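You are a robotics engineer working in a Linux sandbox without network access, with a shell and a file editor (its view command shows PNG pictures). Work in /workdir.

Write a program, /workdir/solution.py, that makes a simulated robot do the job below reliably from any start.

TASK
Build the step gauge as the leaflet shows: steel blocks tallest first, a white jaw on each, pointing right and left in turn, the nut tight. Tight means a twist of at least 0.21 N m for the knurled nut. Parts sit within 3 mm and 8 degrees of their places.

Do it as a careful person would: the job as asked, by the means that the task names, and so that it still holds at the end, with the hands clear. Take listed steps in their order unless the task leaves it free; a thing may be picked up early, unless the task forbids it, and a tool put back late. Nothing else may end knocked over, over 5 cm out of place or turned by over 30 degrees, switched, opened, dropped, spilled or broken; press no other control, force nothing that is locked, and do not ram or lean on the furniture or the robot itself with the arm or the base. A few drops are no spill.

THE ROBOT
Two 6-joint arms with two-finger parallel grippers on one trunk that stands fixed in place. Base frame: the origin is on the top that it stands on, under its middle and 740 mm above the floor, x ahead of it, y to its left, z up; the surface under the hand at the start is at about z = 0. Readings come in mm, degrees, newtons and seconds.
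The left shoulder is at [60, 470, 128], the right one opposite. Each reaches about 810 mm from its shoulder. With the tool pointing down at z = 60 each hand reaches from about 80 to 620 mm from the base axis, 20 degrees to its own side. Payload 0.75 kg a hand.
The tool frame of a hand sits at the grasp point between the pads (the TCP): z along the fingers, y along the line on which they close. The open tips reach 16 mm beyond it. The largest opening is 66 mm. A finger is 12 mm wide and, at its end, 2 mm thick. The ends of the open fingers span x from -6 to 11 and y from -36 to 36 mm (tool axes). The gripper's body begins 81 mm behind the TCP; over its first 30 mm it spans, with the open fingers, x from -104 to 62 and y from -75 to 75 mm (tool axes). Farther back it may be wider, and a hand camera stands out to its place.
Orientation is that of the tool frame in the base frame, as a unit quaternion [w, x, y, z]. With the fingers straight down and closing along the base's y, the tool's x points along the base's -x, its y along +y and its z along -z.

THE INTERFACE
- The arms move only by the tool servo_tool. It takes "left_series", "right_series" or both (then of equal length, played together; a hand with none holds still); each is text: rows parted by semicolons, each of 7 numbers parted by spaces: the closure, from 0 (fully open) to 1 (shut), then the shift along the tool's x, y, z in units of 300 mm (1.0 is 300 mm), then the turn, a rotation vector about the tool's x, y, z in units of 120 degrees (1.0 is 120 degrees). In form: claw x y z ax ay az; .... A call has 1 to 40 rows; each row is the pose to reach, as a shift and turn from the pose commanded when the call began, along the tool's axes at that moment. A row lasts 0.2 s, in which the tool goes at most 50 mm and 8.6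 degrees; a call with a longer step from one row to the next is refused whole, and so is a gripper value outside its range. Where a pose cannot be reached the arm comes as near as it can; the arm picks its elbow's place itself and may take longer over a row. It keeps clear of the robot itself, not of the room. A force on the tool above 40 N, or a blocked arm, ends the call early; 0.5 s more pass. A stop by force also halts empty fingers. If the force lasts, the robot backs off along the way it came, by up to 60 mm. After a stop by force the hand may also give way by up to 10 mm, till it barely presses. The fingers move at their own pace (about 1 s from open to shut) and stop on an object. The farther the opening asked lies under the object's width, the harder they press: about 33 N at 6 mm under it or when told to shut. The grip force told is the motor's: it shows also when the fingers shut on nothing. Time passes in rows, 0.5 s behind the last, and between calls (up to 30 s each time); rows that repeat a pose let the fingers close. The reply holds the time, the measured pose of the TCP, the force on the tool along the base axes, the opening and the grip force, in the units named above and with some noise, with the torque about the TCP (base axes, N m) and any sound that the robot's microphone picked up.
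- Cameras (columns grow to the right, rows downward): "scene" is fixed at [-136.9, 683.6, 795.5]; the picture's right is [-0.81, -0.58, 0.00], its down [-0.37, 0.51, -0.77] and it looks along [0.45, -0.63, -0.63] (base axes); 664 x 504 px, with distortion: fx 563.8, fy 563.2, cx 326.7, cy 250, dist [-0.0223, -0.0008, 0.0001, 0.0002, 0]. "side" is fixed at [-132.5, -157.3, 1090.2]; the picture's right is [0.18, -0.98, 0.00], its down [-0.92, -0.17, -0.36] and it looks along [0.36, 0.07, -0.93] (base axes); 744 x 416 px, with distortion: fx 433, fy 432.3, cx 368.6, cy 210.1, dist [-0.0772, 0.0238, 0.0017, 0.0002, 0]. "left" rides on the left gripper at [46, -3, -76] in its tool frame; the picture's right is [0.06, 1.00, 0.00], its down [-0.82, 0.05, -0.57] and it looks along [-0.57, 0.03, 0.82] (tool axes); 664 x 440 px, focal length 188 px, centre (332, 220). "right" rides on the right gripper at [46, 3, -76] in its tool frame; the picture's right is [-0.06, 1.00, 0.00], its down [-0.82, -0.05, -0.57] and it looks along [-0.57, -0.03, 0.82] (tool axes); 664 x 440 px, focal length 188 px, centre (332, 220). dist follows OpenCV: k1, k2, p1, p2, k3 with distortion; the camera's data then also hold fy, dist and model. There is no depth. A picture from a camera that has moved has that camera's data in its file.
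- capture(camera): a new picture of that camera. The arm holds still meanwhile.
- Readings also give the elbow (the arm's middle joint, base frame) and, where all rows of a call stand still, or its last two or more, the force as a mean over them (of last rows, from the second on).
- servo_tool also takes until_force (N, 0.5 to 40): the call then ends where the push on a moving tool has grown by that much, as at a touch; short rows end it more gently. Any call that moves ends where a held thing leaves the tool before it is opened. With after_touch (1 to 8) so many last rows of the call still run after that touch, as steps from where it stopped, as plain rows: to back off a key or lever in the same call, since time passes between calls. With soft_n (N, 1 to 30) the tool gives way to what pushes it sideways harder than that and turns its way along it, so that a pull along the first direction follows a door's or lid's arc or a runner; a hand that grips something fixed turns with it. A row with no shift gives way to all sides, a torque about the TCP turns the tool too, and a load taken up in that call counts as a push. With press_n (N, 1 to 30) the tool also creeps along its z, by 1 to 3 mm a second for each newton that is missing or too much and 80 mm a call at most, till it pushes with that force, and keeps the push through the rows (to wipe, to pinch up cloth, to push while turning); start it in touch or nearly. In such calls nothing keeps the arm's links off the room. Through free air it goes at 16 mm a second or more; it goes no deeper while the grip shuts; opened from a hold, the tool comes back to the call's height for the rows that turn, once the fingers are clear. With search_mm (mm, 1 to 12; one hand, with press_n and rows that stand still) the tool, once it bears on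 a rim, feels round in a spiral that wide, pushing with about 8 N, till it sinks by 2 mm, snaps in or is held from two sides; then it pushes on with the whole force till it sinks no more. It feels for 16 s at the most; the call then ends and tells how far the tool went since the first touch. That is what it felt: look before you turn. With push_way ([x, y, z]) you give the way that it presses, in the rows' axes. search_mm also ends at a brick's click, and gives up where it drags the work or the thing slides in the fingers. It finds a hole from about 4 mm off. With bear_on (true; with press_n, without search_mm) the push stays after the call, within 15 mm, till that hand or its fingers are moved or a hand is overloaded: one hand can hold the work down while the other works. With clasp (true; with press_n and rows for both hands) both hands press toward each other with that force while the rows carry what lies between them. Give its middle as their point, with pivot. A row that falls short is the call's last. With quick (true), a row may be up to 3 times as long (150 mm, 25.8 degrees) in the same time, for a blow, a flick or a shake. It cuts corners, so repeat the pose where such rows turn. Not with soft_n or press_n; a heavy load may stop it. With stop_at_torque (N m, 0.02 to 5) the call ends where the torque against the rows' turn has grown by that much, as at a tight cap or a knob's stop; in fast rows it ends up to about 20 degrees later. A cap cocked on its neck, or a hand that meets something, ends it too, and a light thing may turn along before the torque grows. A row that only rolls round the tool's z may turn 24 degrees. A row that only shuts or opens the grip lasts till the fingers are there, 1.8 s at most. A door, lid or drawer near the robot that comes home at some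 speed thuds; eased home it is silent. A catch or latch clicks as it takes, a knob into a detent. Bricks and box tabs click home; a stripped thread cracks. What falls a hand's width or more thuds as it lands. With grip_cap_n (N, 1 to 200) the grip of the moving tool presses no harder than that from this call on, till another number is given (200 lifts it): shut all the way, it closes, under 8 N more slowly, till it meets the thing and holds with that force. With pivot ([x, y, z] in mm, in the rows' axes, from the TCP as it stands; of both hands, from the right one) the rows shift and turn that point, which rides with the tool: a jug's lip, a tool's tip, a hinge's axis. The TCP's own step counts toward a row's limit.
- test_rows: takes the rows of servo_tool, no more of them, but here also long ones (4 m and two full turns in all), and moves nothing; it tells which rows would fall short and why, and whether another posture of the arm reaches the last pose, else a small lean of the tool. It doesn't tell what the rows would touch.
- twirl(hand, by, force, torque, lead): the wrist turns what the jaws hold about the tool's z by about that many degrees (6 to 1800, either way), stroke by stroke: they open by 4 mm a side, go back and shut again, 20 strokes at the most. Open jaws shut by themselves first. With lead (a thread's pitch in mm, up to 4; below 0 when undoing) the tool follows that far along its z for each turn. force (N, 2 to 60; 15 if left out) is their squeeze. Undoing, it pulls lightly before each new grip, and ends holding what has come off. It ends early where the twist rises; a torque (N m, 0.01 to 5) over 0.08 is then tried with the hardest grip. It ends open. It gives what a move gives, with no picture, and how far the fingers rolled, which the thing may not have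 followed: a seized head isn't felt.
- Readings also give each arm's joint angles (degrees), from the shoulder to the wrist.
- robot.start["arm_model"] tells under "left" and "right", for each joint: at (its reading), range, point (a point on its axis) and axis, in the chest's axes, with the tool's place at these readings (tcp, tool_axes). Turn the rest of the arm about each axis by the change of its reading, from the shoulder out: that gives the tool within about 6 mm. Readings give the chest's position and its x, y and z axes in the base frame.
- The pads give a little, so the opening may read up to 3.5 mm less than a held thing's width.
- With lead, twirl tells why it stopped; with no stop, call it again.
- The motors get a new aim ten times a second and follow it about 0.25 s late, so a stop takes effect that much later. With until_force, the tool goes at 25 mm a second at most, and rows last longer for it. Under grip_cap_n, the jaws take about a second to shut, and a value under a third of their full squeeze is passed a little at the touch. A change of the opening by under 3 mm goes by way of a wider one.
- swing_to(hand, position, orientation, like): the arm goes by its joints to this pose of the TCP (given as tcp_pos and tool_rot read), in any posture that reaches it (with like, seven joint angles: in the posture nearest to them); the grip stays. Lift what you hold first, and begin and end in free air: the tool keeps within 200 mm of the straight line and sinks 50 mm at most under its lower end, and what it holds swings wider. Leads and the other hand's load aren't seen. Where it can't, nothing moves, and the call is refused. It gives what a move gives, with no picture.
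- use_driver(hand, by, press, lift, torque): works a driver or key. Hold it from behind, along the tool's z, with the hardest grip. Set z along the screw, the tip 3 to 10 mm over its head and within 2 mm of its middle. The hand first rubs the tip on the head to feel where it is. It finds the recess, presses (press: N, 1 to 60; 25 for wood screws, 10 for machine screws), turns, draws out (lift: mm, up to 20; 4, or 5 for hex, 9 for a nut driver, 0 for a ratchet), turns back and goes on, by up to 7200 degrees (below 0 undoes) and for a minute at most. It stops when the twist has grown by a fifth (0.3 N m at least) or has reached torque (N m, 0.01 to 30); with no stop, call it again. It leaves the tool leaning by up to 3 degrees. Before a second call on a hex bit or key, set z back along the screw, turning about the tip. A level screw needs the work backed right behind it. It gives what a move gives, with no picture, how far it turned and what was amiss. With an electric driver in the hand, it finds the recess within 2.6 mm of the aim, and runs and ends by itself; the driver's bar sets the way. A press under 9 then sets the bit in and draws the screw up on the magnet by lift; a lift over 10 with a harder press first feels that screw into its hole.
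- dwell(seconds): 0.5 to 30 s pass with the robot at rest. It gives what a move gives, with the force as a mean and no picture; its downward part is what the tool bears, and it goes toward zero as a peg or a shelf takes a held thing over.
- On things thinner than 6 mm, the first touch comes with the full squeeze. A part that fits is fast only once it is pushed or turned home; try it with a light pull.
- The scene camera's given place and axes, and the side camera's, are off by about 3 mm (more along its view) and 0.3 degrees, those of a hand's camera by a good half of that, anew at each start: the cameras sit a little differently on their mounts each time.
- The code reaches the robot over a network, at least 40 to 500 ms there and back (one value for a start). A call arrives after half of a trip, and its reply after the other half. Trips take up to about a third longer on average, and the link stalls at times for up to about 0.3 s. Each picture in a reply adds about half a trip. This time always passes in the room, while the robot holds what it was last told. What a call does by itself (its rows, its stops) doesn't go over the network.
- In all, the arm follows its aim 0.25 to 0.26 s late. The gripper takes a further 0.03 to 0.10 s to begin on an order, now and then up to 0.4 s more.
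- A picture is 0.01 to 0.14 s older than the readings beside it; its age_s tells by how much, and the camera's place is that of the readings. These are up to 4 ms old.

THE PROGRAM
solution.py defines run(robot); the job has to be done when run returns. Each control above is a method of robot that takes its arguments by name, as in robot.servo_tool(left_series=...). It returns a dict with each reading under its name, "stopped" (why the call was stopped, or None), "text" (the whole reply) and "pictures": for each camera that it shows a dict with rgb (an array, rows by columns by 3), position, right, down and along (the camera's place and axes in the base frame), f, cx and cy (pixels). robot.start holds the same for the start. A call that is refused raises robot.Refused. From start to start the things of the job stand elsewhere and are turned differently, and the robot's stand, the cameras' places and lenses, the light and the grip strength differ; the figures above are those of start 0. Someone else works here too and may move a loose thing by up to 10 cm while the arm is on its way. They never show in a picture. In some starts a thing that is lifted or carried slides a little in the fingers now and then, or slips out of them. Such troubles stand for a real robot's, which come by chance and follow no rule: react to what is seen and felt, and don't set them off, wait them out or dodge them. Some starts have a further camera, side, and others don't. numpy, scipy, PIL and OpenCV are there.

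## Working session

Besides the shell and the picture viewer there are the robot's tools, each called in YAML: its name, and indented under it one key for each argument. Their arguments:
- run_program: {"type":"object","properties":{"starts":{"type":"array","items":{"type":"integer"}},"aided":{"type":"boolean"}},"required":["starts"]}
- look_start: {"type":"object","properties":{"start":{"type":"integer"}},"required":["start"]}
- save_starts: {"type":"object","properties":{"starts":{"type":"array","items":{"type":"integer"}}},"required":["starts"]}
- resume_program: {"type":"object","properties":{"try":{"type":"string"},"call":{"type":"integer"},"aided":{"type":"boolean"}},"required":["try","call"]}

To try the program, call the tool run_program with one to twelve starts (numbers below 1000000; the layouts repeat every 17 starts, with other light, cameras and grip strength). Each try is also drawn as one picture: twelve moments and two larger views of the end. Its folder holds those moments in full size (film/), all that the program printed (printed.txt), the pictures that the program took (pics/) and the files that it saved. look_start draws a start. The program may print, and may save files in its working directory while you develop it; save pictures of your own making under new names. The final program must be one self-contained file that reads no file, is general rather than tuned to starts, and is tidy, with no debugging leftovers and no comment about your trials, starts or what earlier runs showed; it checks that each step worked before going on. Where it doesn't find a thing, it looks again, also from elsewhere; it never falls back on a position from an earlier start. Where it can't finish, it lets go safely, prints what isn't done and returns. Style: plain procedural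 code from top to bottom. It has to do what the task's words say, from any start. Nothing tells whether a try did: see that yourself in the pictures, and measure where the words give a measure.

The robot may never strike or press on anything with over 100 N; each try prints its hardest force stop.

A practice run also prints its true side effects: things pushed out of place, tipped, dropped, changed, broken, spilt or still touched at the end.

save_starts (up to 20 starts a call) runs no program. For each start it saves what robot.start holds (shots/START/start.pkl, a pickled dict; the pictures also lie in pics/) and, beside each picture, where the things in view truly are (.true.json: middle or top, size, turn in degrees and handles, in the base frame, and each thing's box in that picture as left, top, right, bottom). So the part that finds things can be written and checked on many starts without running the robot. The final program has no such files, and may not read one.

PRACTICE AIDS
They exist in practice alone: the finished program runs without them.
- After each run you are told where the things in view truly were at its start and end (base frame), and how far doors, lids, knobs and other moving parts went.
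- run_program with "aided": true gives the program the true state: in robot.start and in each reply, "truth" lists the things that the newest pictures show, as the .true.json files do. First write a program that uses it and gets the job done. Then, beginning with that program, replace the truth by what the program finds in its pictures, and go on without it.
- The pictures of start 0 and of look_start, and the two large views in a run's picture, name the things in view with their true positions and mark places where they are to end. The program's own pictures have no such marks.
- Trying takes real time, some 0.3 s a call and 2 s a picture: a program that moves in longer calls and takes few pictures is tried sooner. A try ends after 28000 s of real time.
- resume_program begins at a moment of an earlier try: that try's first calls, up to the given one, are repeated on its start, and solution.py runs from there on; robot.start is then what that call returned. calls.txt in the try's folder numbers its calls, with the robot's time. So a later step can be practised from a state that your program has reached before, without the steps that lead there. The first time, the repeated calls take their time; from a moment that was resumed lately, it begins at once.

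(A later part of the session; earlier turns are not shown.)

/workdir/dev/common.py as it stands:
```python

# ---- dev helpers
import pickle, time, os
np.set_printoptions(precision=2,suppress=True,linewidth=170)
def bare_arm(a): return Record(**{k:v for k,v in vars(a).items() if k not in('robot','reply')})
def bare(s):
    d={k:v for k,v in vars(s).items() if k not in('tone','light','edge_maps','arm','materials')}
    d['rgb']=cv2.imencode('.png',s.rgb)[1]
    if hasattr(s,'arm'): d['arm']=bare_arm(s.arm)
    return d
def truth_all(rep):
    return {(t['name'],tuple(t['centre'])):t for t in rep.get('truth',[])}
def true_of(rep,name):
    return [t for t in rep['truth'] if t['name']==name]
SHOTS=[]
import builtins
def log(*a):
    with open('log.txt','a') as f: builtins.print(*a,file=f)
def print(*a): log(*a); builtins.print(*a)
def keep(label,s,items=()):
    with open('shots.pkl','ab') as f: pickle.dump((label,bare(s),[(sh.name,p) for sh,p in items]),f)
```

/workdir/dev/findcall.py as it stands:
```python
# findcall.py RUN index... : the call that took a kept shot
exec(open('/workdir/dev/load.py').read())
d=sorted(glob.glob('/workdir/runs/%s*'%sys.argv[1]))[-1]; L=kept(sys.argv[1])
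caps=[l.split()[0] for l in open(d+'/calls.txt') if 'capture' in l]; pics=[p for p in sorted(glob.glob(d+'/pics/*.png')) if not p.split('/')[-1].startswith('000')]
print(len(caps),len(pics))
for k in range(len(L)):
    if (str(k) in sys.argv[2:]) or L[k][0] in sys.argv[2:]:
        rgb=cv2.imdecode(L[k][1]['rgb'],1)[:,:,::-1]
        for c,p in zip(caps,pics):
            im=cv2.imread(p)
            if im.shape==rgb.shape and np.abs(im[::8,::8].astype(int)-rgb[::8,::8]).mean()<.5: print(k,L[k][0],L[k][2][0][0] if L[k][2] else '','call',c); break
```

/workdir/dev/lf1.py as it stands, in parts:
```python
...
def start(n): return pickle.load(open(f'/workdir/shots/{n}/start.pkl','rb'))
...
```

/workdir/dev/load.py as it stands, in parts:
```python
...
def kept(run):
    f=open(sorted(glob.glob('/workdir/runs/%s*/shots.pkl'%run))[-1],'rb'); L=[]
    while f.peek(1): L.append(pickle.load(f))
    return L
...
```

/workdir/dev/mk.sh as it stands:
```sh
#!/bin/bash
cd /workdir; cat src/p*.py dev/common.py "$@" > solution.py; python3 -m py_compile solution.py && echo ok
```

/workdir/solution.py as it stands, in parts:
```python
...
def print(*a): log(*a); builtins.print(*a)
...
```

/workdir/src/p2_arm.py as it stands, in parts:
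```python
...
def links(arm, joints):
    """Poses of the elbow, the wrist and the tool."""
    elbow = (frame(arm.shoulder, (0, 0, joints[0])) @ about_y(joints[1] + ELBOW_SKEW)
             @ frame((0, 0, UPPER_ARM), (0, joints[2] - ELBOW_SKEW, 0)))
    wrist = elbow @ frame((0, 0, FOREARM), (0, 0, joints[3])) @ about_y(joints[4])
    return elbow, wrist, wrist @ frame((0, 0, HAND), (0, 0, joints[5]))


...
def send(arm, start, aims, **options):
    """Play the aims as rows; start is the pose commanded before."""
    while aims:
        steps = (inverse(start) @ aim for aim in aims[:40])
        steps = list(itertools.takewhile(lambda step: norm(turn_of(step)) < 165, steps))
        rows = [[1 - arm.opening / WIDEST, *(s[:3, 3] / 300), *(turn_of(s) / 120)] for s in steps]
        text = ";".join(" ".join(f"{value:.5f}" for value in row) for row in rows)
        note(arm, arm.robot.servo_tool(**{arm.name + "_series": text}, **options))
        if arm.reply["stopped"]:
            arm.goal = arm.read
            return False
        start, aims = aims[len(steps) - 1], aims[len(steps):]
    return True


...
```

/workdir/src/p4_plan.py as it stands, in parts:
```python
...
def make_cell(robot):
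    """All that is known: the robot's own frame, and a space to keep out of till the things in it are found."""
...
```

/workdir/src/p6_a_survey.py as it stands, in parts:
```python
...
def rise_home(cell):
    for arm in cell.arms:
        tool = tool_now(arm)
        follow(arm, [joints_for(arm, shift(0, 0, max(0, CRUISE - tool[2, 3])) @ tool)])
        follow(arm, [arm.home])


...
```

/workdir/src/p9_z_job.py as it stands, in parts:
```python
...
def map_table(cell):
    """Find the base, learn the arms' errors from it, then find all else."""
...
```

View /workdir/runs/032_start62/film.png

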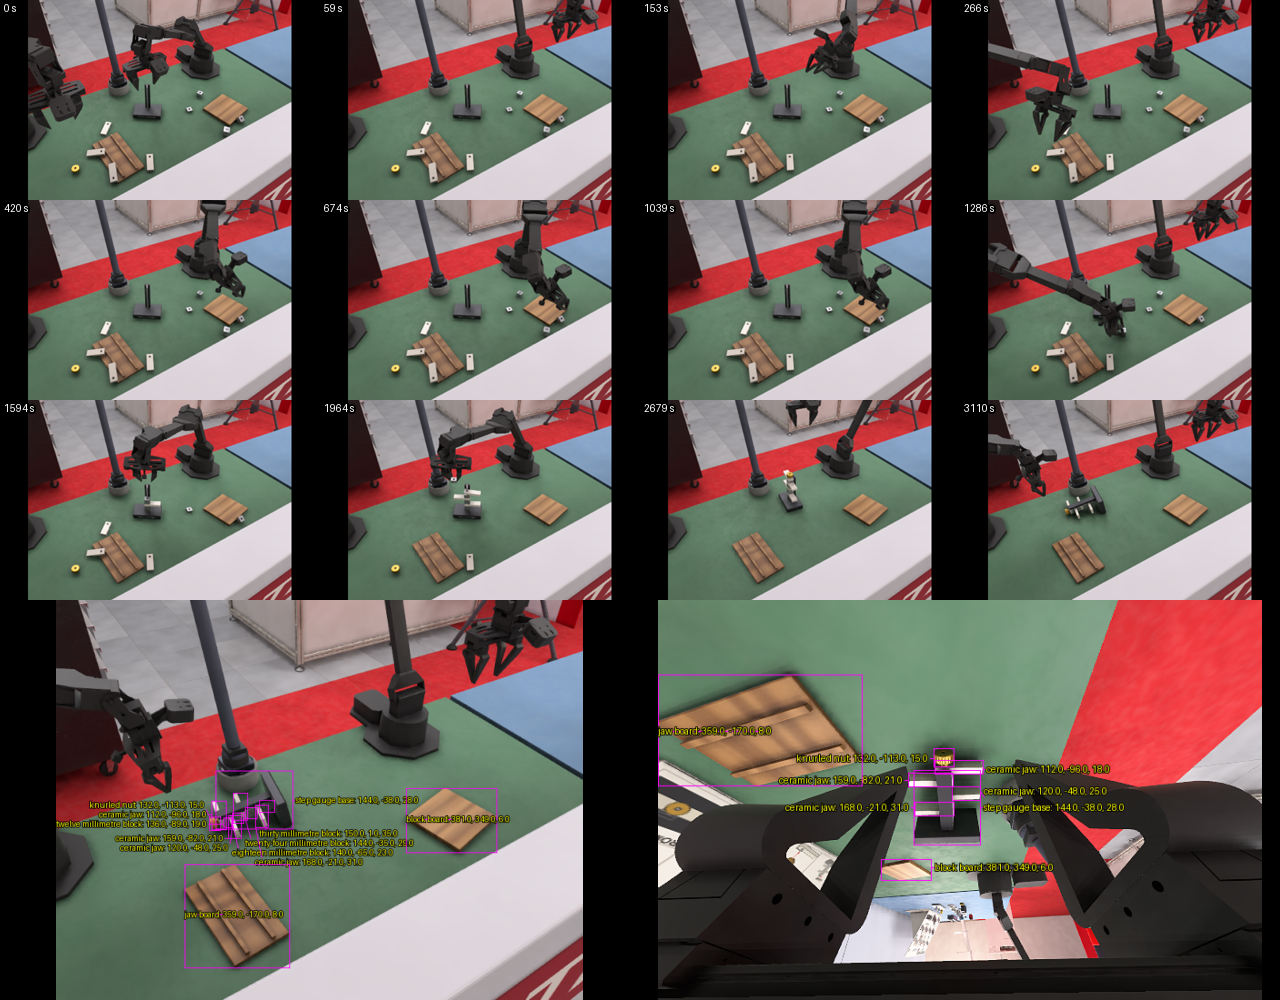

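```bash
cd /workdir && for s in 59 62 66 69 70; do echo "=== $s"; awk '/PLAN.* nut/{p=1} p' runs/032_start$s/log.txt | sed 's/np.float64//g; s/array//g; s/  */ /g; s/\[ /[/g' | cut -c1-170 | head -48; done
```

```text
=== 59
PLAN t1906 nut [222. -292. 8.] right lean 0 flip 1 cost 14 open 44 relay [330. 0.]
 sight 0.69 [-0. 0. -1.3] [-0.1 0. -0. ]
 at grip [0. -0.5 -0.9] [0.4, 1.3, -3.0] None
 hold 0.77 [-1. -0.2 -0.7] tip -1.3 w 26.9
PLAN t1952 nut [330. -0. 9.] left lean 0 flip 1 cost 7 open 44 drop 0
 sight 0.68 [1.3 3.5 -1.6] [-0.1 -0. 0. ]
 at grip [0.8 0.5 -0. ] [-3.0, 5.4, -1.6] None
 hold 0.72 [-1. 0. -0.6] tip -1.5 w 26.7
 base 0.61 [2.4 2.2 154.5] [-0.03 0.4 0.27] from [11. -53. 168.]
 hold 0.77 [0.8 0.1 1.1] tip 6.5 w 26.7
 base 0.63 [2. -0.6 156. ] [-0.01 -0.11 -0.84] from [-1. 27. 177.]
 tip at [2.4 -0.3 0.8]
 aim [0 0] above [-0.2 -0.3 159.6]
 hold 0.79 [0. 0. -0.1] tip 0.3 w 26.7
 depth 2 [-0.3 -0.3 153.7] [1.2 -0.1 152.8] [0.4, -2.2, 0.8]
 nut 0.75 [0.3 0.2 150. ] lean 3.2 t 2020.4
 stroke True J6 152 [-0.24, -0.1, 0.05] [0. 0.3 171.7]
 nut 0.75 [0.6 0.1 148.9] lean 4.8 t 2040.8
 stroke True J6 151 [-0.06, 0.04, 0.06] [5.6 6.8 172.7]
 nut 0.46 [6.5 3.1 152.4] lean 5.2 t 2062.1
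 stroke True J6 151 [-0.2, 0.13, 0.04] [12.9 13.6 172.8]
 nut 0.30 [11. 6.1 154.3] lean 5.2 t 2084.0
Trying again: the nut is not on the rod.
 patch 0.79 [150. 111.] [] 
 patch 0.47 [123. 99.] [] 
Trying again: the right arm was stopped on its way.
 patch 0.59 [156. 114.] [] 
 patch 0.77 [147. 114.] [] 
Trying again: the right arm was stopped on its way.
 patch 0.58 [156. 114.] [] 
 patch 0.76 [147. 114.] [] 
Trying again: the right arm was stopped on its way.
 patch 0.59 [156. 114.] [] 
 patch 0.76 [147. 114.] [] 
Trying again: the right arm was stopped on its way.
 patch 0.60 [156. 114.] [] 
Stopped: the nut could not be put on.
Not put on: nut.
END t2994 cpu 223
=== 62
PLAN t2253 nut [338. -321. 7.] right lean 0 flip 1 cost 22 open 44 drop 0
 sight 0.72 [0.2 -0.1 -0.1] [0.1 0.1 -0. ]
 at grip [0.7 0.7 1.4] [1.7, 1.4, -2.4] None
 hold 0.78 [-1.1 -0.2 -1.5] tip -2.9 w 26.9
 base 0.68 [-1.1 0.4 159.2] [0.37 -0.65 1.36] from [-49. 1. 178.]
 hold 0.78 [1.3 -0. -0.8] tip 6.0 w 26.9
 base 0.76 [-0.7 0.7 158.1] [-0.05 -0.71 -0.14] from [1. -12. 176.]
 tip at [-0.8 0.4 2.4]
 aim [0 0] above [-0.1 -0.1 159.5]
 hold 0.80 [-0.1 0.1 0.6] tip 0.3 w 26.9
 depth 2 [-0.2 -0.7 152.8] [0.1 0.4 151.9] [4.0, 13.8, 2.9]
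 nut 0.78 [0.8 -0.4 150.6] lean 1.3 t 2315.1
 stroke True J6 152 [-0.23, 0.21, 0.05] [0.6 0.2 171.7]
 nut 0.75 [0.6 -0.3 149. ] lean 2.3 t 2336.1
 stroke True J6 152 [0.22, -0.13, 0.05] [0.3 -0.3 175.4]
 nut 0.78 [1.1 -0.1 149.2] lean 1.5 t 2356.9
 stroke True J6 152 [-0.09, 0.12, 0.01] [1. 0.4 172.7]
 nut 0.75 [0.2 -0.5 146.1] lean 2.3 t 2375.8
 stroke True J6 152 [0.3, -0.12, 0.03] [0.1 -0.8 170.6]
 nut 0.75 [2.1 -0.3 148.1] lean 2.5 t 2396.5
 stroke True J6 152 [-0.03, 0.15, 0.07] [2. 1.4 173.4]
 nut 0.77 [1.3 -0. 146.5] lean 1.6 t 2418.3
 stroke True J6 152 [0.01, 0.04, 0.06] [1. 0.6 173.5]
 nut 0.74 [0.9 0.1 144.3] lean 3.7 t 2439.2
 stroke True J6 151 [0.14, -0.07, 0.05] [1.1 0.9 173.1]
 nut 0.73 [1.5 0.5 144.1] lean 5.2 t 2461.3
 stroke False J6 -115 [-0.3, 0.02, -0.11] [1.7 -2. 173.4]
 nut 0.78 [1.8 0.4 144.7] lean 2.2 t 2474.3
 twists [0.15, 0.13, 0.13, 0.08, -0.01, -0.02, 0.03, -0.01, 0.02, 0.0, 0.06, -0.03, 0.02, 0.0, 0.04, -0.02, 0.05, 0.03, 0.05, -0.02, 0.01, -0.03] J6 154
 nut 0.02 [1.9 5.4 143.2] lean 2.1 t 2529.9
Trying again: the nut is not on the rod.
 patch 0.74 [-63. -366.] [] 
 patch 0.73 [213. 66.] [] 
Trying again: the right arm was stopped on its way.
Trying again: the right arm was stopped on its way.
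 patch 0.75 [201. 63.] [] 
 patch 0.59 [-63. -369.] [] 
 hole [(6.7), (3.2)]
 patch 0.59 [183. 72.] [('jaw', 30, (0.48))] (([161., 54., 17.]), 172, 54)
 patch 0.52 [-69. -399.] [] 
 patch 0.78 [132. -114.] [('nut', 31, (0.47))] (([132., -111., 10.]), 0, 178)
 hole [(-2.7), (-1.1)]
 patch 0.75 [192. -30.] [('jaw', 34, (0.45))] (([170., -11., 16.]), -11, 29)
 patch 0.73 [-63. -366.] [] 
 hole [(-4.2), (-2.8)]
 patch 0.71 [183. -90.] [('jaw', 24, (0.41))] (([162., -75., 10.]), -10, 31)
 hole [(8.3), (-3.4)]
 patch 0.71 [84. -93.] [('jaw', 28, (0.43))] (([104., -111., 17.]), 169, 30)
=== 66
PLAN t1339 nut [251. -407. 6.] right lean 0 flip 1 cost 12 open 44 drop 0
 sight 0.74 [0.2 1.4 -0.2] [0.1 0. 0. ]
 at grip [-0.4 0.5 -1.9] [-1.8, -0.2, -1.9] None
 hold 0.78 [0.5 -0.3 -2.3] tip -1.3 w 26.2
 base 0.77 [-1.7 1.1 155.7] [0.13 -0.23 -0.18] from [16. -53. 167.]
 hold 0.74 [-0.2 0. 0.6] tip 0.0 w 26.2
 base 0.66 [-0.8 -4. 157.5] [0.61 0.64 0.17] from [1. 30. 179.]
 tip at [-0.7 -3.7 4.1]
 aim [0 0] above [1.2 0.5 158.2]
 hold 0.77 [-0.1 0.1 0.2] tip -0.0 w 26.2
 depth 2 [-0.5 -0.1 151.3] [-0.2 -0. 151.1] [4.4, 7.1, 4.6]
 nut 0.43 [3.9 2. 149.2] lean 0.9 t 1400.0
Trying again: the nut is not on the rod.
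 hole [(-4.9), (-5.0)]
 patch 0.62 [-54. -195.] [] 
 hole [(-4.9), (-4.5)]
 patch 0.61 [-66. -231.] [] 
 patch 0.57 [-66. -390.] [] 
 patch 0.53 [-48. -363.] [] 
 hole [(-6.2), (-6.8)]
 patch 0.49 [-69. -258.] [] 
 patch 0.46 [-69. -369.] [] 
 patch 0.78 [-69. -402.] [] 
 patch 0.50 [-54. -387.] [] 
 patch 0.67 [-60. -378.] [] 
 hole [(-6.1), (-6.7)]
 patch 0.64 [-51. -342.] [('jaw', 31, (0.42))] (([-56., -368., 11.]), 91, 31)
 hole [(-3.1), (-5.5)]
 patch 0.61 [-63. -225.] [] 
 hole [(-4.5), (-4.8)]
 patch 0.61 [-51. -195.] [] 
 hole [(-3.0), (-7.6)]
 patch 0.53 [-69. -261.] [] 
 hole [(-2.7), (-4.5)]
 patch 0.49 [-69. -204.] [] 
 hole [(-5.9), (-5.7)]
 patch 0.45 [-60. -171.] [] 
 hole [(-5.4), (-5.4)]
 patch 0.65 [-60. -228.] [] 
 hole [(-5.4), (-4.8)]
 patch 0.63 [-69. -195.] [] 
 hole [(-4.0), (-4.0)]
 patch 0.57 [-48. -195.] [] 
 hole [(-4.8), (-6.6)]
 patch 0.55 [-66. -258.] [] 
 hole [(-4.5), (-4.1)]
 patch 0.63 [-60. -225.] [] 
 hole [(-5.6), (-4.6)]
=== 69
PLAN t1705 nut [427. -293. 7.] right lean 0 flip 1 cost 29 open 44 drop 0
 sight 0.81 [-0.3 0.5 -0.4] [0.1 0. 0. ]
 at grip [-0.4 -1.1 -0.1] [0.6, -0.5, -1.6] None
 hold 0.82 [-0.4 -0.1 -1.5] tip -0.5 w 26.6
 base 0.81 [-0.4 2.7 155.3] [-0.07 -0.49 0.5 ] from [52. 11. 180.]
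 hold 0.82 [-0. 0. 0.] tip -0.0 w 26.6
 base 0.78 [0.6 1.4 157.6] [-0.65 -0.58 0.34] from [-2. 28. 178.]
 tip at [0.5 1.7 1.4]
 aim [0 0] above [-0.4 0.3 153.5]
 hold 0.83 [-0. 0. -0.] tip -0.2 w 26.6
 depth 2 [-0.8 0.8 156.2] [-1.2 1.8 157.5] [1.4, 1.1, -0.9]
 hold 0.85 [0. 0. -0.] tip 0.0 w 26.6
 depth 5 [-0.7 0.6 154.2] [-0.9 1.2 154. ] [1.1, 0.3, -2.0]
 hold 0.83 [-0. 0. 0.] tip -0.0 w 26.6
 depth 8 [0.1 0.9 153.7] [-0.7 2.5 155.9] [-1.5, -7.8, -4.0]
 hold 0.83 [0.1 0. -0.1] tip -0.1 w 26.6
 base 0.74 [1.5 1.5 155.7] [0.22 -0.57 -0.37] from [-42. 38. 164.]
 hold 0.82 [-0. 0.1 0.2] tip 0.2 w 26.6
 base 0.79 [0.5 1.6 156.6] [-0.4 -0.65 0.44] from [23. 24. 176.]
 tip at [0.7 1.5 1.1]
 aim [0 0] above [0.4 0.2 163.5]
 hold 0.79 [-0. -0.1 -0.1] tip -0.5 w 26.6
 depth 2 [0.9 0.4 150.9] [0. 0.9 150.6] [2.8, 10.3, 6.9]
 nut 0.80 [-0.3 0.4 151.8] lean 0.5 t 1820.9
 stroke True J6 152 [-0.31, 0.09, 0.05] [0.6 0.5 173.8]
 nut 0.79 [0.2 0.3 150.4] lean 0.1 t 1843.2
 stroke True J6 152 [-0.01, 0.08, 0.06] [0.2 0. 171.9]
 nut 0.80 [0.2 0.1 149.5] lean 0.8 t 1867.3
 stroke True J6 152 [-0.24, 0.21, 0.04] [-0.1 -1.6 170.3]
 nut 0.77 [-0.1 0.3 148.9] lean 0.6 t 1890.8
 stroke True J6 152 [0.03, -0.21, 0.01] [0.4 0.5 175. ]
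 nut 0.81 [-0.6 0.3 148.2] lean 0.5 t 1913.5
 stroke True J6 151 [0.16, -0.08, 0.03] [0.4 0.7 175.8]
 nut 0.79 [-0.1 0.4 147.5] lean 0.7 t 1937.5
 stroke True J6 152 [0.21, 0.09, 0.05] [0.5 0.3 172.1]
 nut 0.81 [-0. 0.6 146.5] lean 1.1 t 1956.4
 stroke True J6 151 [0.31, 0.02, 0.11] [0.2 -0.1 167.6]
 nut 0.79 [0. 0.9 145.5] lean 1.6 t 1980.7
 stroke False J6 -132 [0.17, -0.06, -0.15] [1.2 0.1 173.5]
 nut 0.78 [-0.2 0.7 145.5] lean 1.2 t 1995.1
 twists [0.13, 0.15, 0.26, 0.31, 0.36] J6 -98
The nut is tight with about 0.31 N m.
The step gauge is built.
END t2030 cpu 131
=== 70
PLAN t1630 nut [20. -227. 8.] right lean 0 flip 1 cost 9 open 44 drop 0
 sight 0.74 [-1.4 -0.3 -1.3] [-0.1 0.1 -0. ]
 at grip [-0.6 -0.7 -1.3] [-0.8, 2.7, -0.6] None
 hold 0.80 [0. -0.2 -2.8] tip -3.4 w 26.6
 base 0.68 [-1.6 0.5 158.9] [0.22 -0.37 0.02] from [55. -54. 177.]
 hold 0.77 [0. 0.1 -0.1] tip -0.0 w 26.6
 base 0.74 [-0.9 0.9 158.2] [-0.21 -0.31 -0.99] from [-0. -13. 179.]
 tip at [-1.3 0.7 2.8]
 aim [0 0] above [0.1 0. 159.1]
 hold 0.83 [-0.1 -0.1 0.2] tip -0.2 w 26.6
 depth 2 [0.1 -0.1 154.6] [-0. -0.7 154.5] [3.0, 11.1, 2.0]
 hold 0.83 [-0. -0. 0.] tip -0.0 w 26.6
 depth 5 [-0.7 -0.7 152.8] [-0.7 -1.3 152.6] [1.9, 4.2, 0.2]
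 nut 0.80 [0.9 -0.6 150.6] lean 1.2 t 1705.2
 stroke True J6 151 [0.18, 0.0, 0.06] [0.5 -0.1 173.6]
 nut 0.79 [0.9 -0.6 149.8] lean 1.1 t 1723.6
 stroke True J6 152 [0.05, 0.1, 0.03] [0.4 0.4 171.3]
 nut 0.78 [1. -0.3 149. ] lean 0.8 t 1741.9
 stroke True J6 151 [0.14, -0.03, 0.04] [0.1 -0.7 173.1]
 nut 0.78 [1.2 -0.3 148.5] lean 1.1 t 1759.9
 stroke True J6 152 [-0.12, 0.03, 0.02] [0.5 0. 172.9]
 nut 0.76 [0.6 -0.5 147.4] lean 0.6 t 1780.0
 stroke True J6 152 [0.13, -0.09, 0.06] [0. -0.6 172.6]
 nut 0.77 [0.5 -0.6 146.2] lean 0.3 t 1801.9
 stroke True J6 151 [0.27, -0.15, 0.04] [0.2 -0.4 171.4]
 nut 0.79 [0.7 -0.7 145.5] lean 0.9 t 1819.5
 stroke True J6 151 [0.03, -0.15, 0.08] [0.2 -0.8 172.2]
 nut 0.78 [1. -0.7 144.8] lean 1.2 t 1838.0
 stroke False J6 -116 [0.04, 0.04, -0.08] [-0.5 0.2 170.4]
 nut 0.80 [0.3 -0.9 144.4] lean 0.9 t 1850.9
 twists [0.18, 0.16, 0.19, 0.21, 0.21, 0.21, 0.24, 0.32, 0.31] J6 -84
The nut is tight with about 0.29 N m.
The step gauge is built.
END t1884 cpu 158
```

```bash
cd /workdir && export OMP_NUM_THREADS=1 && python3 dev/findcall.py 032_start59 nut; python3 dev/findcall.py 032_start62 nut;  python3 dev/findcall.py 032_start66 nut; cat dev/load.py; sed -n 1,32p runs/032_start59/log.txt | sed 's/np.float64//g; s/array//g; s/  */ /g; s/\[ /[/g' | cut -c1-150; grep -rl twirl dev/ old 2>/dev/null | head
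```

```text
360 360
87 nut nut call 1193
88 nut nut call 1195
89 nut nut call 1197
90 nut nut call 1200
303 303
124 nut nut call 79
125 nut nut call 83
126 nut nut call 88
127 nut nut call 95
128 nut nut call 100
129 nut nut call 103
130 nut nut call 107
131 nut nut call 112
132 nut nut call 118
133 nut nut call 122
356 356
88 nut nut call 1004
import sys,glob,pickle,time
for f in sorted(glob.glob('/workdir/src/p*.py')): exec(compile(open(f).read(),f,'exec'))
np.set_printoptions(precision=2,suppress=True,linewidth=170)
def draw(shot,shape,pose,im,sc=1,o=(0,0),col=(0,255,255),others=()):
    W,T=outline(shot,shape,pose,others); T=T*.5; o=np.array(o)
    for a,b in zip(project(shot,W-T),project(shot,W+T)):
        cv2.line(im,tuple((((a-o+.5)*sc-.5)*8).astype(int)),tuple((((b-o+.5)*sc-.5)*8).astype(int)),col,1,cv2.LINE_AA,3)
def crop(shot,point,half,size,items=(),text=''):
    c=project(shot,np.array(point,float)).round().astype(int); o=c-half; sc=size/(2*half)
    P=cv2.copyMakeBorder(shot.rgb[:,:,::-1],600,600,600,600,cv2.BORDER_CONSTANT); o=o.clip(-590,500)
    im=cv2.resize(P[o[1]+600:o[1]+600+2*half,o[0]+600:o[0]+600+2*half],(size,size),interpolation=cv2.INTER_CUBIC)
    for k,(shape,pose) in enumerate(items): draw(shot,shape,pose,im,sc,o,[(0,255,255),(255,0,255),(255,255,0)][k%3])
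    im=im[::-1,::-1].copy(); cv2.putText(im,text,(2,12),0,.42,(0,0,255),1); return im
def sheet(ims,cols,out='/workdir/dev/v.png'):
    H=max(i.shape[0] for i in ims);W=max(i.shape[1] for i in ims); g=np.zeros(((len(ims)+cols-1)//cols*H,cols*W,3),np.uint8)
    for k,i in enumerate(ims): g[k//cols*H:k//cols*H+i.shape[0],k%cols*W:k%cols*W+i.shape[1]]=i
    cv2.imwrite(out,g)
def revive(d):
    d=dict(d); rgb=cv2.imdecode(d['rgb'],1)
    s=Record(**d); s.rgb=rgb; s.light=cv2.GaussianBlur(((rgb.astype(np.float32)+10)/265)**2.2,(0,0),0.6); s.tone=tone_of(s.light); s.edge_maps=None; s.materials=None
    return s
def data(n,name='data.pkl'):
    f=sorted(glob.glob(f'/workdir/runs/*_start{n}/{name}'))[-1]
    return pickle.load(open(f,'rb'))
def log(*a): pass
def keep(*a): pass
def kept(run):
    f=open(sorted(glob.glob('/workdir/runs/%s*/shots.pkl'%run))[-1],'rb'); L=[]
    while f.peek(1): L.append(pickle.load(f))
    return L
SV=(34,36,37,39,41,42,45,47,49,50)
def svdata(n,calibrated):
    D=data(n,'sv.pkl'); D['survey']=[revive(d) for d in D['survey']]; D['fixed']=[revive(d) for d in D['fixed']]; D['cal']=[revive(d) for d in D['cal']]
    if calibrated:
        for s in D['survey']+D['cal']: s.arm=[a for a in D['arms'] if a.name==s.arm.name][0]; place_shot(s)
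    sys.path.insert(0,'/workdir'); from dev.layouts import layout
    T={(t['name'],tuple(t['centre'])):t for t in layout(D['layout'])+D['truth']}; D['truth']=list(T.values())
    if D['layout']==0: D['truth'].append(dict(name='step gauge leaflet',centre=[564,-121,133],yaw=-91))
    if D['layout']==16: D['truth']+=[dict(name='step gauge leaflet',centre=[481,-21,133],yaw=-78),dict(name='jaw board',centre=[201,-173,8],yaw=-89)]
    D['pose']=lambda name:[shift(*t['centre'][:2],0)@about_z(t['yaw']) for t in D['truth'] if name in t['name']][0]
    return D
def err(a,b,mod=360): return '(%.0f,%.0f|%.1f)'%(*(a-b)[:2,3],(heading(a[:,0])-heading(b[:,0])+mod/2)%mod-mod/2)
COL=np.array([(60,120,60),(40,110,200),(0,220,255),(255,255,255),(40,40,40),(0,0,200)],float)
def mapim(sh): return np.tensordot(sh,COL,(0,0)).astype(np.uint8)[::-1,::-1].copy()
leaflet 0.53 [546. 135.] [546. 127.] -94
base 1.07 [117, 202] [0.76 0.85 0.4 0. 0.64 0.56]
cal [0.68 0.73 0.61 0.72 0.71 0.86 0.8 0.83 0.89 0.82]
 miss [1.7 2.3 1. 1.6 1.9 1. 1.4 0.5 2.1 1.1] moved [-4.15 -1.74] [1. -0.1 -0.2 -3. -0.3 -3.1] [-0.3 -0.4 0.6 -0.1 0.4 -0.8]
leaflet 0.79 [546. 129.] [546. 127.] -94
jaw board 1.79 0.83
block board 1.68 0.87
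 hole [(12.2), (-7.3)]
 patch 0.95 [138. -240.] [('jaw', 120, (0.86))] (([141., -242., 15.]), 58, 25)
Trying again: the right arm was stopped on its way.
Trying again: the right arm was stopped on its way.
Trying again: the right arm was stopped on its way.
Trying again: the right arm was stopped on its way.
 patch 0.97 [219. -291.] [('nut', 61, (0.72))] (([222., -292., 8.]), 0, 0)
Trying again: the right arm was stopped on its way.
Trying again: the right arm was stopped on its way.
 hole [(13.4), (-7.6)]
 patch 0.94 [261. -255.] [('jaw', 126, (0.89))] (([261., -254., 6.]), 56, 1)
 hole [(11.4), (-7.5)]
 patch 0.90 [372. -54.] [('jaw', 129, (0.84))] (([376., -56., 6.]), 87, 1)
 hole [(-1.5), (-4.3)]
 flat 0.55 46
 hole [(-1.0), (1.6), (2.4)]
 patch 0.87 [291. 348.] [('30 ', 9, (0.34)), ('24 ', 17, (0.39)), ('18 ', 46, (0.55)), ('12 ', 12, (0.36))] (([291., 348., 12.]), 77, 89)
 hole [(11.6), (-7.6)]
 patch 0.86 [291. -45.] [('jaw', 133, (0.86))] (([295., -46., 5.]), 12, 2)
 hole [(10.9), (-7.0)]
 flat 0.59 58
 hole [(5.1), (6.6), (-2.8)]
 patch 0.76 [333. 258.] [('30 ', 58, (0.59)), ('24 ', 43, (0.57)), ('18 ', 16, (0.41)), ('12 ', 18, (0.41))] (([336., 258., 15.]), 60, 1)
 hole [(11.4), (-5.4)]
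 flat 0.52 40
```

```bash
cd /workdir && ls runs/032_start59/pics | tail -3; awk '$2>2015 && $2<2090' runs/032_start59/calls.txt | tr '\n' ';'; echo; awk '$2>2455 && $2<2490' runs/032_start62/calls.txt | tr '\n' ';'; echo;  awk '$2>1365 && $2<1402' runs/032_start66/calls.txt | tr '\n' ';'; echo; awk '$2>170 && $2<290' runs/032_start59/calls.txt | tr '\n' ';'
```

```text
996_left.png
998_left.json
998_left.png
846 2015.9 s servo_tool;847 2018.0 s servo_tool;848 2020.4 s servo_tool;849 2020.5 s capture;850 2022.1 s servo_tool;851 2023.6 s servo_tool;852 2025.1 s servo_tool;853 2026.7 s servo_tool;854 2030.3 s servo_tool;855 2033.5 s servo_tool;856 2034.9 s servo_tool;857 2036.3 s servo_tool;858 2038.4 s servo_tool;859 2040.8 s servo_tool;860 2041.0 s capture;861 2042.5 s servo_tool;862 2044.0 s servo_tool;863 2045.4 s servo_tool;864 2047.1 s servo_tool;865 2051.5 s servo_tool;866 2054.5 s servo_tool;867 2056.2 s servo_tool;868 2057.6 s servo_tool;869 2059.7 s servo_tool;870 2062.1 s servo_tool;871 2062.3 s capture;872 2063.8 s servo_tool;873 2065.3 s servo_tool;874 2066.7 s servo_tool;875 2068.3 s servo_tool;876 2072.5 s servo_tool;877 2076.3 s servo_tool;878 2078.0 s servo_tool;879 2079.4 s servo_tool;880 2081.6 s servo_tool;881 2084.0 s servo_tool;882 2084.2 s capture;883 2086.8 s servo_tool;
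1008 2455.2 s servo_tool;1009 2456.7 s servo_tool;1010 2458.8 s servo_tool;1011 2461.3 s servo_tool;1012 2461.4 s capture;1013 2463.1 s servo_tool;1014 2464.6 s servo_tool;1015 2466.1 s servo_tool;1016 2467.8 s servo_tool;1017 2469.5 s servo_tool;1018 2471.4 s servo_tool;1019 2472.8 s servo_tool;1020 2474.3 s servo_tool;1021 2474.5 s capture;1022 2476.2 s servo_tool;1023 2477.7 s servo_tool;1024 2479.1 s servo_tool;1025 2480.8 s servo_tool;1026 2482.1 s servo_tool;1027 2483.8 s servo_tool;1028 2485.4 s servo_tool;1029 2487.1 s servo_tool;1030 2488.8 s servo_tool;
612 1368.4 s servo_tool;613 1372.4 s servo_tool;614 1373.8 s servo_tool;615 1373.9 s capture;616 1376.2 s servo_tool;617 1378.2 s servo_tool;618 1378.3 s capture;619 1380.5 s servo_tool;620 1381.9 s servo_tool;621 1383.3 s servo_tool;622 1384.7 s servo_tool;623 1386.0 s servo_tool;624 1387.6 s servo_tool;625 1387.7 s capture;626 1390.7 s servo_tool;627 1392.7 s servo_tool;628 1394.3 s servo_tool;629 1395.7 s servo_tool;630 1397.6 s servo_tool;631 1400.0 s servo_tool;632 1400.1 s capture;
64 175.5 s servo_tool;65 177.4 s servo_tool;66 177.5 s capture;67 183.3 s servo_tool;68 184.8 s servo_tool;69 185.0 s capture;70 189.1 s servo_tool;71 190.6 s servo_tool;72 190.7 s capture;73 194.3 s servo_tool;74 195.7 s servo_tool;75 195.9 s capture;76 199.9 s servo_tool;77 201.3 s servo_tool;78 201.4 s capture;79 219.4 s servo_tool;80 221.1 s servo_tool;81 221.2 s capture;82 223.5 s servo_tool;83 230.2 s servo_tool;84 231.9 s servo_tool;85 232.0 s capture;86 236.6 s servo_tool;87 238.2 s servo_tool;88 238.4 s capture;89 242.2 s servo_tool;90 250.8 s servo_tool;91 252.9 s servo_tool;92 254.5 s servo_tool;93 254.6 s capture;94 260.8 s servo_tool;95 262.1 s servo_tool;96 267.2 s servo_tool;97 271.5 s servo_tool;98 271.6 s capture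;99 275.8 s servo_tool;100 275.9 s capture;101 279.1 s servo_tool;102 279.2 s capture;103 282.4 s servo_tool;104 283.8 s servo_tool;105 283.9 s capture;106 287.1 s servo_tool;107 287.3 s capture;
```

```bash
cd /workdir && cp solution.py dev/full_032.py && cat > dev/t_text.py <<'E'
def run(robot):
    builtins.print(robot.start["stopped"]); builtins.print(robot.start["text"][:1800])
E
dev/mk.sh dev/t_text.py
```

```text
ok
```

resume_program:
  try: "runs/032_start59"
  call: 89

```text
start 59: the program ran to its end; ended at 242 s after 0 calls; force stops 0; side effects: none; picture: runs/033_start59/film.png
truly, at the start (base frame, mm): step gauge base middle [149.0, 83.0, 78.0], turned -60.0 degrees; thirty millimetre block middle [333.0, 261.0, 15.0], turned -121.0 degrees; ceramic jaw middle [140.0, -237.0, 15.0], turned 58.0 degrees; twenty-four millimetre block middle [205.0, 415.0, 24.0], turned 85.0 degrees; ceramic jaw middle [263.0, -250.0, 5.0], turned 55.0 degrees; eighteen millimetre block middle [289.0, 350.0, 12.0], turned 166.0 degrees; ceramic jaw middle [294.0, -41.0, 5.0], turned 12.0 degrees; twelve millimetre block middle [280.0, 190.0, 6.0], turned 55.0 degrees; ceramic jaw middle [375.0, -51.0, 5.0], turned 87.0 degrees; knurled nut middle [223.0, -287.0, 9.0], turned -139.0 degrees; step gauge leaflet middle [543.0, 130.0, 133.0], turned -94.0 degrees; jaw board middle [229.0, -172.0, 8.0], turned -62.0 degrees; block board middle [195.0, 352.0, 6.0], turned -90.0 degrees
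truly, at the end (base frame, mm): step gauge base middle [149.0, 83.0, 78.0], turned -60.0 degrees; thirty millimetre block middle [333.0, 261.0, 15.0], turned -121.0 degrees; ceramic jaw middle [140.0, -237.0, 15.0], turned 58.0 degrees; twenty-four millimetre block middle [205.0, 415.0, 24.0], turned 85.0 degrees; ceramic jaw middle [263.0, -250.0, 5.0], turned 55.0 degrees; eighteen millimetre block middle [289.0, 350.0, 12.0], turned 166.0 degrees; ceramic jaw middle [294.0, -41.0, 5.0], turned 12.0 degrees; twelve millimetre block middle [280.0, 190.0, 6.0], turned 55.0 degrees; ceramic jaw middle [375.0, -51.0, 5.0], turned 87.0 degrees; knurled nut middle [223.0, -287.0, 9.0], turned -139.0 degrees; jaw board middle [229.0, -172.0, 8.0], turned -62.0 degrees; block board middle [195.0, 352.0, 6.0], turned -90.0 degrees
None
t: 242.2
left_tcp_pos: [290.7, 469.4, 289.8]
left_tool_rot: [0.001, 0.0, 1.0, -0.004]
left_force: [-0.8, 0.6, -0.7]
left_moment: [-0.02, 0.0, 0.04]
left_gripper_width: 66.0
left_gripper_force: 0.0
left_joint angles: [-0.1, -23.2, 0.0, 101.2, 0.4, 101.9, -0.1]
left_elbow: [-5.0, 470.7, 427.5]
right_tcp_pos: [117.8, -238.1, 130.5]
right_tool_rot: [0.353, 0.237, 0.905, -0.019]
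right_force: [0.1, 0.6, 0.1]
right_moment: [0.02, -0.03, 0.02]
right_gripper_width: 66.0
right_gripper_force: 0.0
right_joint angles: [104.0, -7.1, 0.0, 127.6, -34.3, 85.3, 144.3]
right_elbow: [54.9, -448.0, 432.1]
right joints allow a turn about the tool's z of: [30.0, -320.0]
chest position: [0.1, -0.0, 128.0]
chest axes: [[1.0, 0.0, 0.0], [0.0, 1.0, 0.0], [0.0, 0.0, 1.0]]
```

```bash
cd /workdir && python3 - <<'E'
import re
p='src/p2_arm.py'; s=open(p).read()
s=s.replace('''        if arm.reply["stopped"]:
            arm.goal = arm.read
''','''        if arm.reply["stopped"]:
            if not options: log('STOP',arm.name,arm.reply['t'],arm.reply['stopped'],arm.reply[arm.name+'_tcp_pos'],arm.read.round(),arm.reply[arm.name+'_force']) #DEV
            arm.goal = arm.read
''')
open(p,'w').write(s)
E
cat > dev/t_map.py <<'E'
_note=note
def note(arm,reply):
    extra=[l for l in reply['text'].split('\n') if not l.startswith(('t:','left_','right_','chest')) and 'joints allow' not in l and l.strip()]
    if extra: log('TEXT',reply['t'],extra)
    _note(arm,reply)
def run(robot):
    cell=make_cell(robot); rise_home(cell)
    try: map_table(cell)
    except Trouble as e: print(e)
E
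dev/mk.sh dev/t_map.py
```

```text
ok
```

run_program:
  starts: [59]

```text
start 59: the program ran to its end; ended at 523 s after 177 calls; force stops 0; side effects: none; picture: runs/034_start59/film.png
truly, at the start (base frame, mm): step gauge base middle [149.0, 83.0, 78.0], turned -60.0 degrees; thirty millimetre block middle [333.0, 261.0, 15.0], turned -121.0 degrees; ceramic jaw middle [140.0, -237.0, 15.0], turned 58.0 degrees; twenty-four millimetre block middle [205.0, 415.0, 24.0], turned 85.0 degrees; ceramic jaw middle [263.0, -250.0, 5.0], turned 55.0 degrees; eighteen millimetre block middle [289.0, 350.0, 12.0], turned 166.0 degrees; ceramic jaw middle [294.0, -41.0, 5.0], turned 12.0 degrees; twelve millimetre block middle [280.0, 190.0, 6.0], turned 55.0 degrees; ceramic jaw middle [375.0, -51.0, 5.0], turned 87.0 degrees; knurled nut middle [223.0, -287.0, 9.0], turned -139.0 degrees; step gauge leaflet middle [543.0, 130.0, 133.0], turned -94.0 degrees; jaw board middle [229.0, -172.0, 8.0], turned -62.0 degrees; block board middle [195.0, 352.0, 6.0], turned -90.0 degrees
truly, at the end (base frame, mm): step gauge base middle [149.0, 83.0, 78.0], turned -60.0 degrees; thirty millimetre block middle [333.0, 261.0, 15.0], turned -121.0 degrees; ceramic jaw middle [140.0, -237.0, 15.0], turned 58.0 degrees; twenty-four millimetre block middle [205.0, 415.0, 24.0], turned 85.0 degrees; ceramic jaw middle [263.0, -250.0, 5.0], turned 55.0 degrees; eighteen millimetre block middle [289.0, 350.0, 12.0], turned 166.0 degrees; ceramic jaw middle [294.0, -41.0, 5.0], turned 12.0 degrees; twelve millimetre block middle [280.0, 190.0, 6.0], turned 55.0 degrees; ceramic jaw middle [375.0, -51.0, 5.0], turned 87.0 degrees; knurled nut middle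 [223.0, -287.0, 9.0], turned -139.0 degrees; block board middle [195.0, 352.0, 6.0], turned -90.0 degrees; step gauge leaflet middle [543.0, 130.0, 133.0], turned -94.0 degrees; jaw board middle [229.0, -172.0, 8.0], turned -62.0 degrees
```

```bash
cd /workdir && grep -n "STOP\|TEXT\|stopped" runs/034_start59/log.txt | cut -c1-400 | head -20
```

```text
9:TEXT 268.6 ['the right upper arm leant on something, up to 13 N']
10:TEXT 274.5 ['the right upper arm leant on something, up to 14 N']
```

```bash
cd /workdir && awk '$2>240 && $2<290' runs/034_start59/calls.txt | tr '\n' ';'; ls runs/034_start59/film; python3 - <<'E'
import json,glob,sys
exec(open('/workdir/dev/load.py').read())
L=kept('034_start59')
for k,(label,d,items) in enumerate(L):
    if label.startswith('close'): print(k,label,d['arm'].name,d['read'].round(),links(d['arm'],d['read'])[0][:3,3].round(),d['tool'][:3,3].round())
E
```

```text
85 242.0 s servo_tool;86 243.7 s servo_tool;87 243.8 s capture;88 246.4 s servo_tool;89 253.8 s servo_tool;90 257.1 s servo_tool;91 258.7 s servo_tool;92 258.8 s capture;93 264.9 s servo_tool;94 266.6 s servo_tool;95 266.7 s capture;96 268.6 s servo_tool;97 274.5 s servo_tool;98 275.9 s servo_tool;99 276.0 s capture;100 285.5 s servo_tool;101 288.8 s servo_tool;102 288.9 s capture;00_0s.png
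01_31s.png
02_48s.png
03_76s.png
04_102s.png
05_136s.png
06_167s.png
07_224s.png
08_286s.png
09_358s.png
10_428s.png
11_523s.png
12 close 222 -291 right [  6. -15. 145.  51.  60. -72.] [  41. -472.  433.] [ 255. -315.   90.]
13 close 222 -291 right [ 74. -18. 140. -34.  53.  47.] [  50. -505.  432.] [ 215. -258.   97.]
14 close 222 -291 right [ 81.  -3. 131. -34.  80. 148.] [  67. -429.  431.] [ 205. -285.  100.]
15 close 261 -255 right [  19.    4.  121.   37.   80. -142.] [ 137. -443.  423.] [ 267. -273.  101.]
16 close 261 -255 right [ 47. -21. 141.  -0.  32.   1.] [  27. -506.  430.] [ 265. -251.  101.]
17 close 261 -255 right [ 75.   4. 121. -37.  79. 143.] [  82. -391.  423.] [ 244. -250.  101.]
18 close 141 -237 right [ 30. -15. 145.  51.  59. -71.] [  43. -480.  433.] [ 181. -246.   92.]
19 close 141 -237 right [ 97. -17. 139. -33.  52.  46.] [  63. -501.  432.] [ 121. -211.   95.]
20 close 141 -237 right [103.  -3. 130. -35.  80. 148.] [  50. -426.  431.] [ 123. -239.  100.]
21 close 375 -54 right [  37.   41.   61.   40.   91. -120.] [ 255. -325.  313.] [385. -72. 101.]
22 close 375 -54 right [53. 20. 92.  1. 40.  0.] [ 155. -344.  390.] [380. -51. 102.]
23 close 375 -54 right [ 69.  53.  41. -40.  97.  65.] [ 159. -213.  260.] [376. -17.  92.]
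24 close 294 -42 right [  44.   35.   74.   40.   87. -124.] [ 218. -317.  341.] [304. -57.  99.]
25 close 294 -42 right [ 62.  14. 101.   0.  37.   1.] [ 121. -357.  405.] [296. -38. 103.]
26 close 294 -42 right [ 79.  34.  74. -40.  87. 125.] [ 102. -255.  342.] [276. -42. 103.]
27 close 291 348 left [ -59.   -0.  128.   39.   80. -142.] [ 90. 421. 428.] [280. 337.  99.]
28 close 291 348 left [-29. -28. 147.   4.  34.   2.] [-16. 512. 421.] [297. 345. 100.]
29 close 291 348 left [  1.  -1. 128. -33.  80. 149.] [113. 471. 429.] [294. 366. 101.]
30 close 333 258 left [ -63.   11.  111.   41.   80. -135.] [114. 365. 410.] [319. 250. 101.]
31 close 333 258 left [-39. -11. 132.   3.  31.   3.] [ 61. 469. 434.] [338. 254. 102.]
32 close 333 258 left [-15.  11. 112. -36.  80. 142.] [173. 440. 411.] [335. 276. 100.]
33 close 207 414 left [ -62.   -8.  138.   34.   82. -101.] [ 68. 454. 433.] [227. 381.  92.]
34 close 207 414 left [-50. -19. 141.  29.  74. -86.] [ 33. 502. 431.] [233. 398.  96.]
35 close 207 414 left [  5. -19. 141. -23.  74.  91.] [ 17. 466. 431.] [236. 406.  98.]
36 close 282 189 left [ -76.   13.  109.   42.   81. -134.] [ 92. 347. 406.] [266. 186.  99.]
37 close 282 189 left [-53.  -9. 130.   3.  31.   2.] [ 69. 459. 434.] [285. 183. 102.]
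38 close 282 189 left [-29.  13. 109. -36.  81. 141.] [171. 407. 406.] [289. 206.  99.]
```

View /workdir/runs/034_start59/film.png

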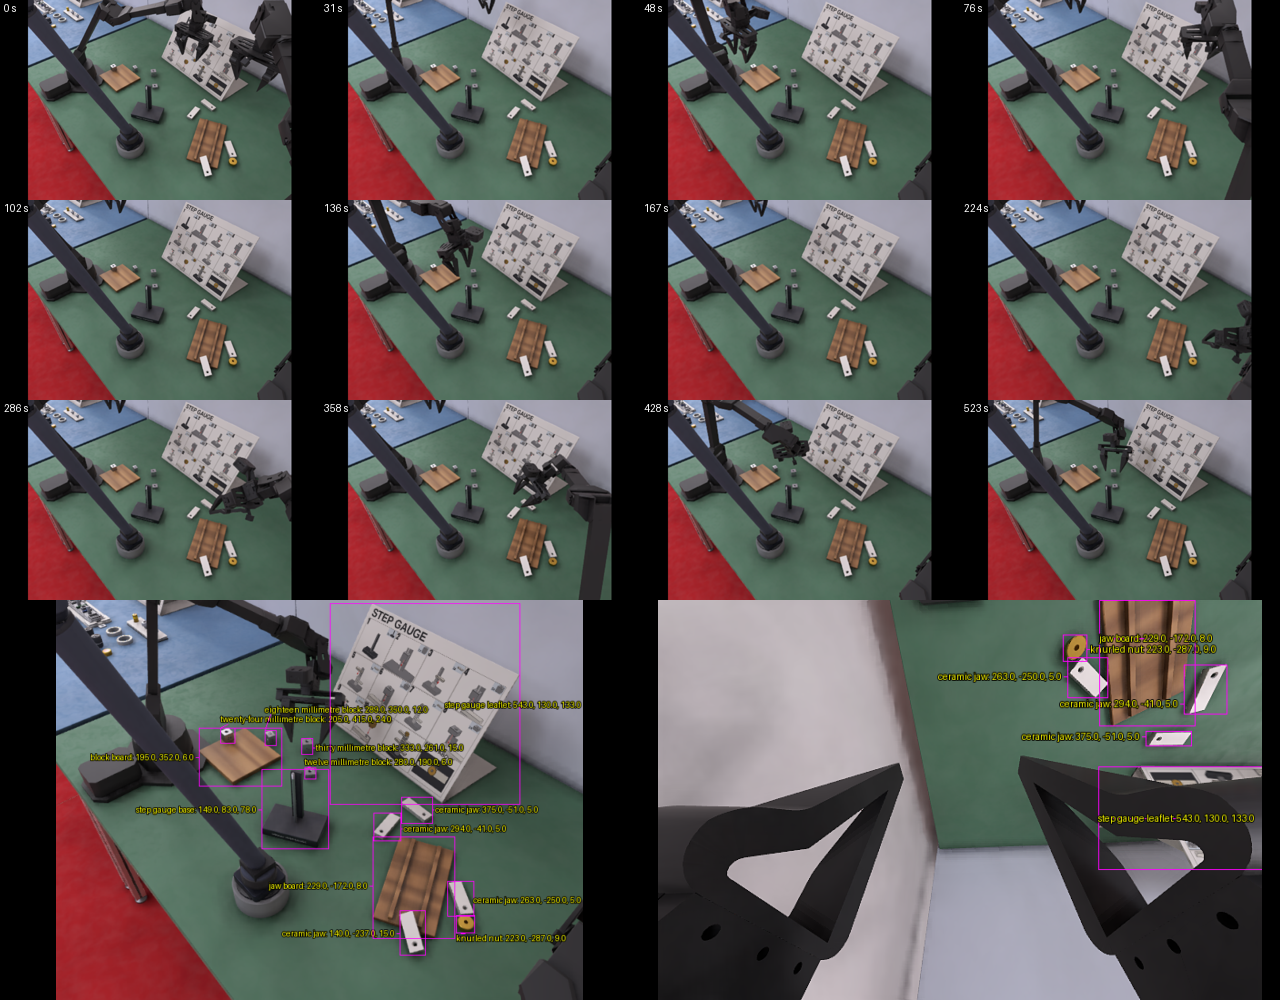

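```bash
cd /workdir && dev/mk.sh dev/t_text.py
```

```text
ok
```

resume_program:
  try: "runs/034_start59"
  call: 96

```text
start 59: the program ran to its end; ended at 269 s after 0 calls; force stops 0; side effects: none; picture: runs/035_start59/film.png
truly, at the start (base frame, mm): step gauge base middle [149.0, 83.0, 78.0], turned -60.0 degrees; thirty millimetre block middle [333.0, 261.0, 15.0], turned -121.0 degrees; ceramic jaw middle [140.0, -237.0, 15.0], turned 58.0 degrees; twenty-four millimetre block middle [205.0, 415.0, 24.0], turned 85.0 degrees; ceramic jaw middle [263.0, -250.0, 5.0], turned 55.0 degrees; eighteen millimetre block middle [289.0, 350.0, 12.0], turned 166.0 degrees; ceramic jaw middle [294.0, -41.0, 5.0], turned 12.0 degrees; twelve millimetre block middle [280.0, 190.0, 6.0], turned 55.0 degrees; ceramic jaw middle [375.0, -51.0, 5.0], turned 87.0 degrees; knurled nut middle [223.0, -287.0, 9.0], turned -139.0 degrees; step gauge leaflet middle [543.0, 130.0, 133.0], turned -94.0 degrees; jaw board middle [229.0, -172.0, 8.0], turned -62.0 degrees; block board middle [195.0, 352.0, 6.0], turned -90.0 degrees
truly, at the end (base frame, mm): step gauge base middle [149.0, 83.0, 78.0], turned -60.0 degrees; thirty millimetre block middle [333.0, 261.0, 15.0], turned -121.0 degrees; ceramic jaw middle [140.0, -237.0, 15.0], turned 58.0 degrees; twenty-four millimetre block middle [205.0, 415.0, 24.0], turned 85.0 degrees; ceramic jaw middle [263.0, -250.0, 5.0], turned 55.0 degrees; eighteen millimetre block middle [289.0, 350.0, 12.0], turned 166.0 degrees; ceramic jaw middle [294.0, -41.0, 5.0], turned 12.0 degrees; twelve millimetre block middle [280.0, 190.0, 6.0], turned 55.0 degrees; ceramic jaw middle [375.0,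 -51.0, 5.0], turned 87.0 degrees; knurled nut middle [223.0, -287.0, 9.0], turned -139.0 degrees; jaw board middle [229.0, -172.0, 8.0], turned -62.0 degrees; block board middle [195.0, 352.0, 6.0], turned -90.0 degrees
None
t: 268.6
left_tcp_pos: [289.3, 471.0, 288.6]
left_tool_rot: [-0.005, -0.002, 1.0, -0.003]
left_force: [-0.8, 0.5, -0.7]
left_moment: [-0.02, 0.0, 0.05]
left_gripper_width: 66.0
left_gripper_force: 0.0
left_joint angles: [-0.5, -23.1, 0.0, 101.3, 0.3, 102.3, -0.2]
left_elbow: [-5.0, 470.7, 427.5]
right_tcp_pos: [266.2, -246.7, 131.8]
right_tool_rot: [0.222, -0.385, 0.89, 0.1]
right_force: [1.7, 1.5, -0.7]
right_moment: [-0.01, -0.03, -0.02]
right_gripper_width: 66.0
right_gripper_force: 0.0
right_joint angles: [47.1, -23.7, 0.0, 137.0, 0.3, 38.5, 0.0]
right_elbow: [14.9, -518.0, 426.1]
right joints allow a turn about the tool's z of: [170.0, -170.0]
the right upper arm leant on something, up to 13 N
chest position: [0.1, -0.0, 128.0]
chest axes: [[1.0, 0.0, 0.0], [0.0, 1.0, -0.0001], [0.0, 0.0001, 1.0]]
```

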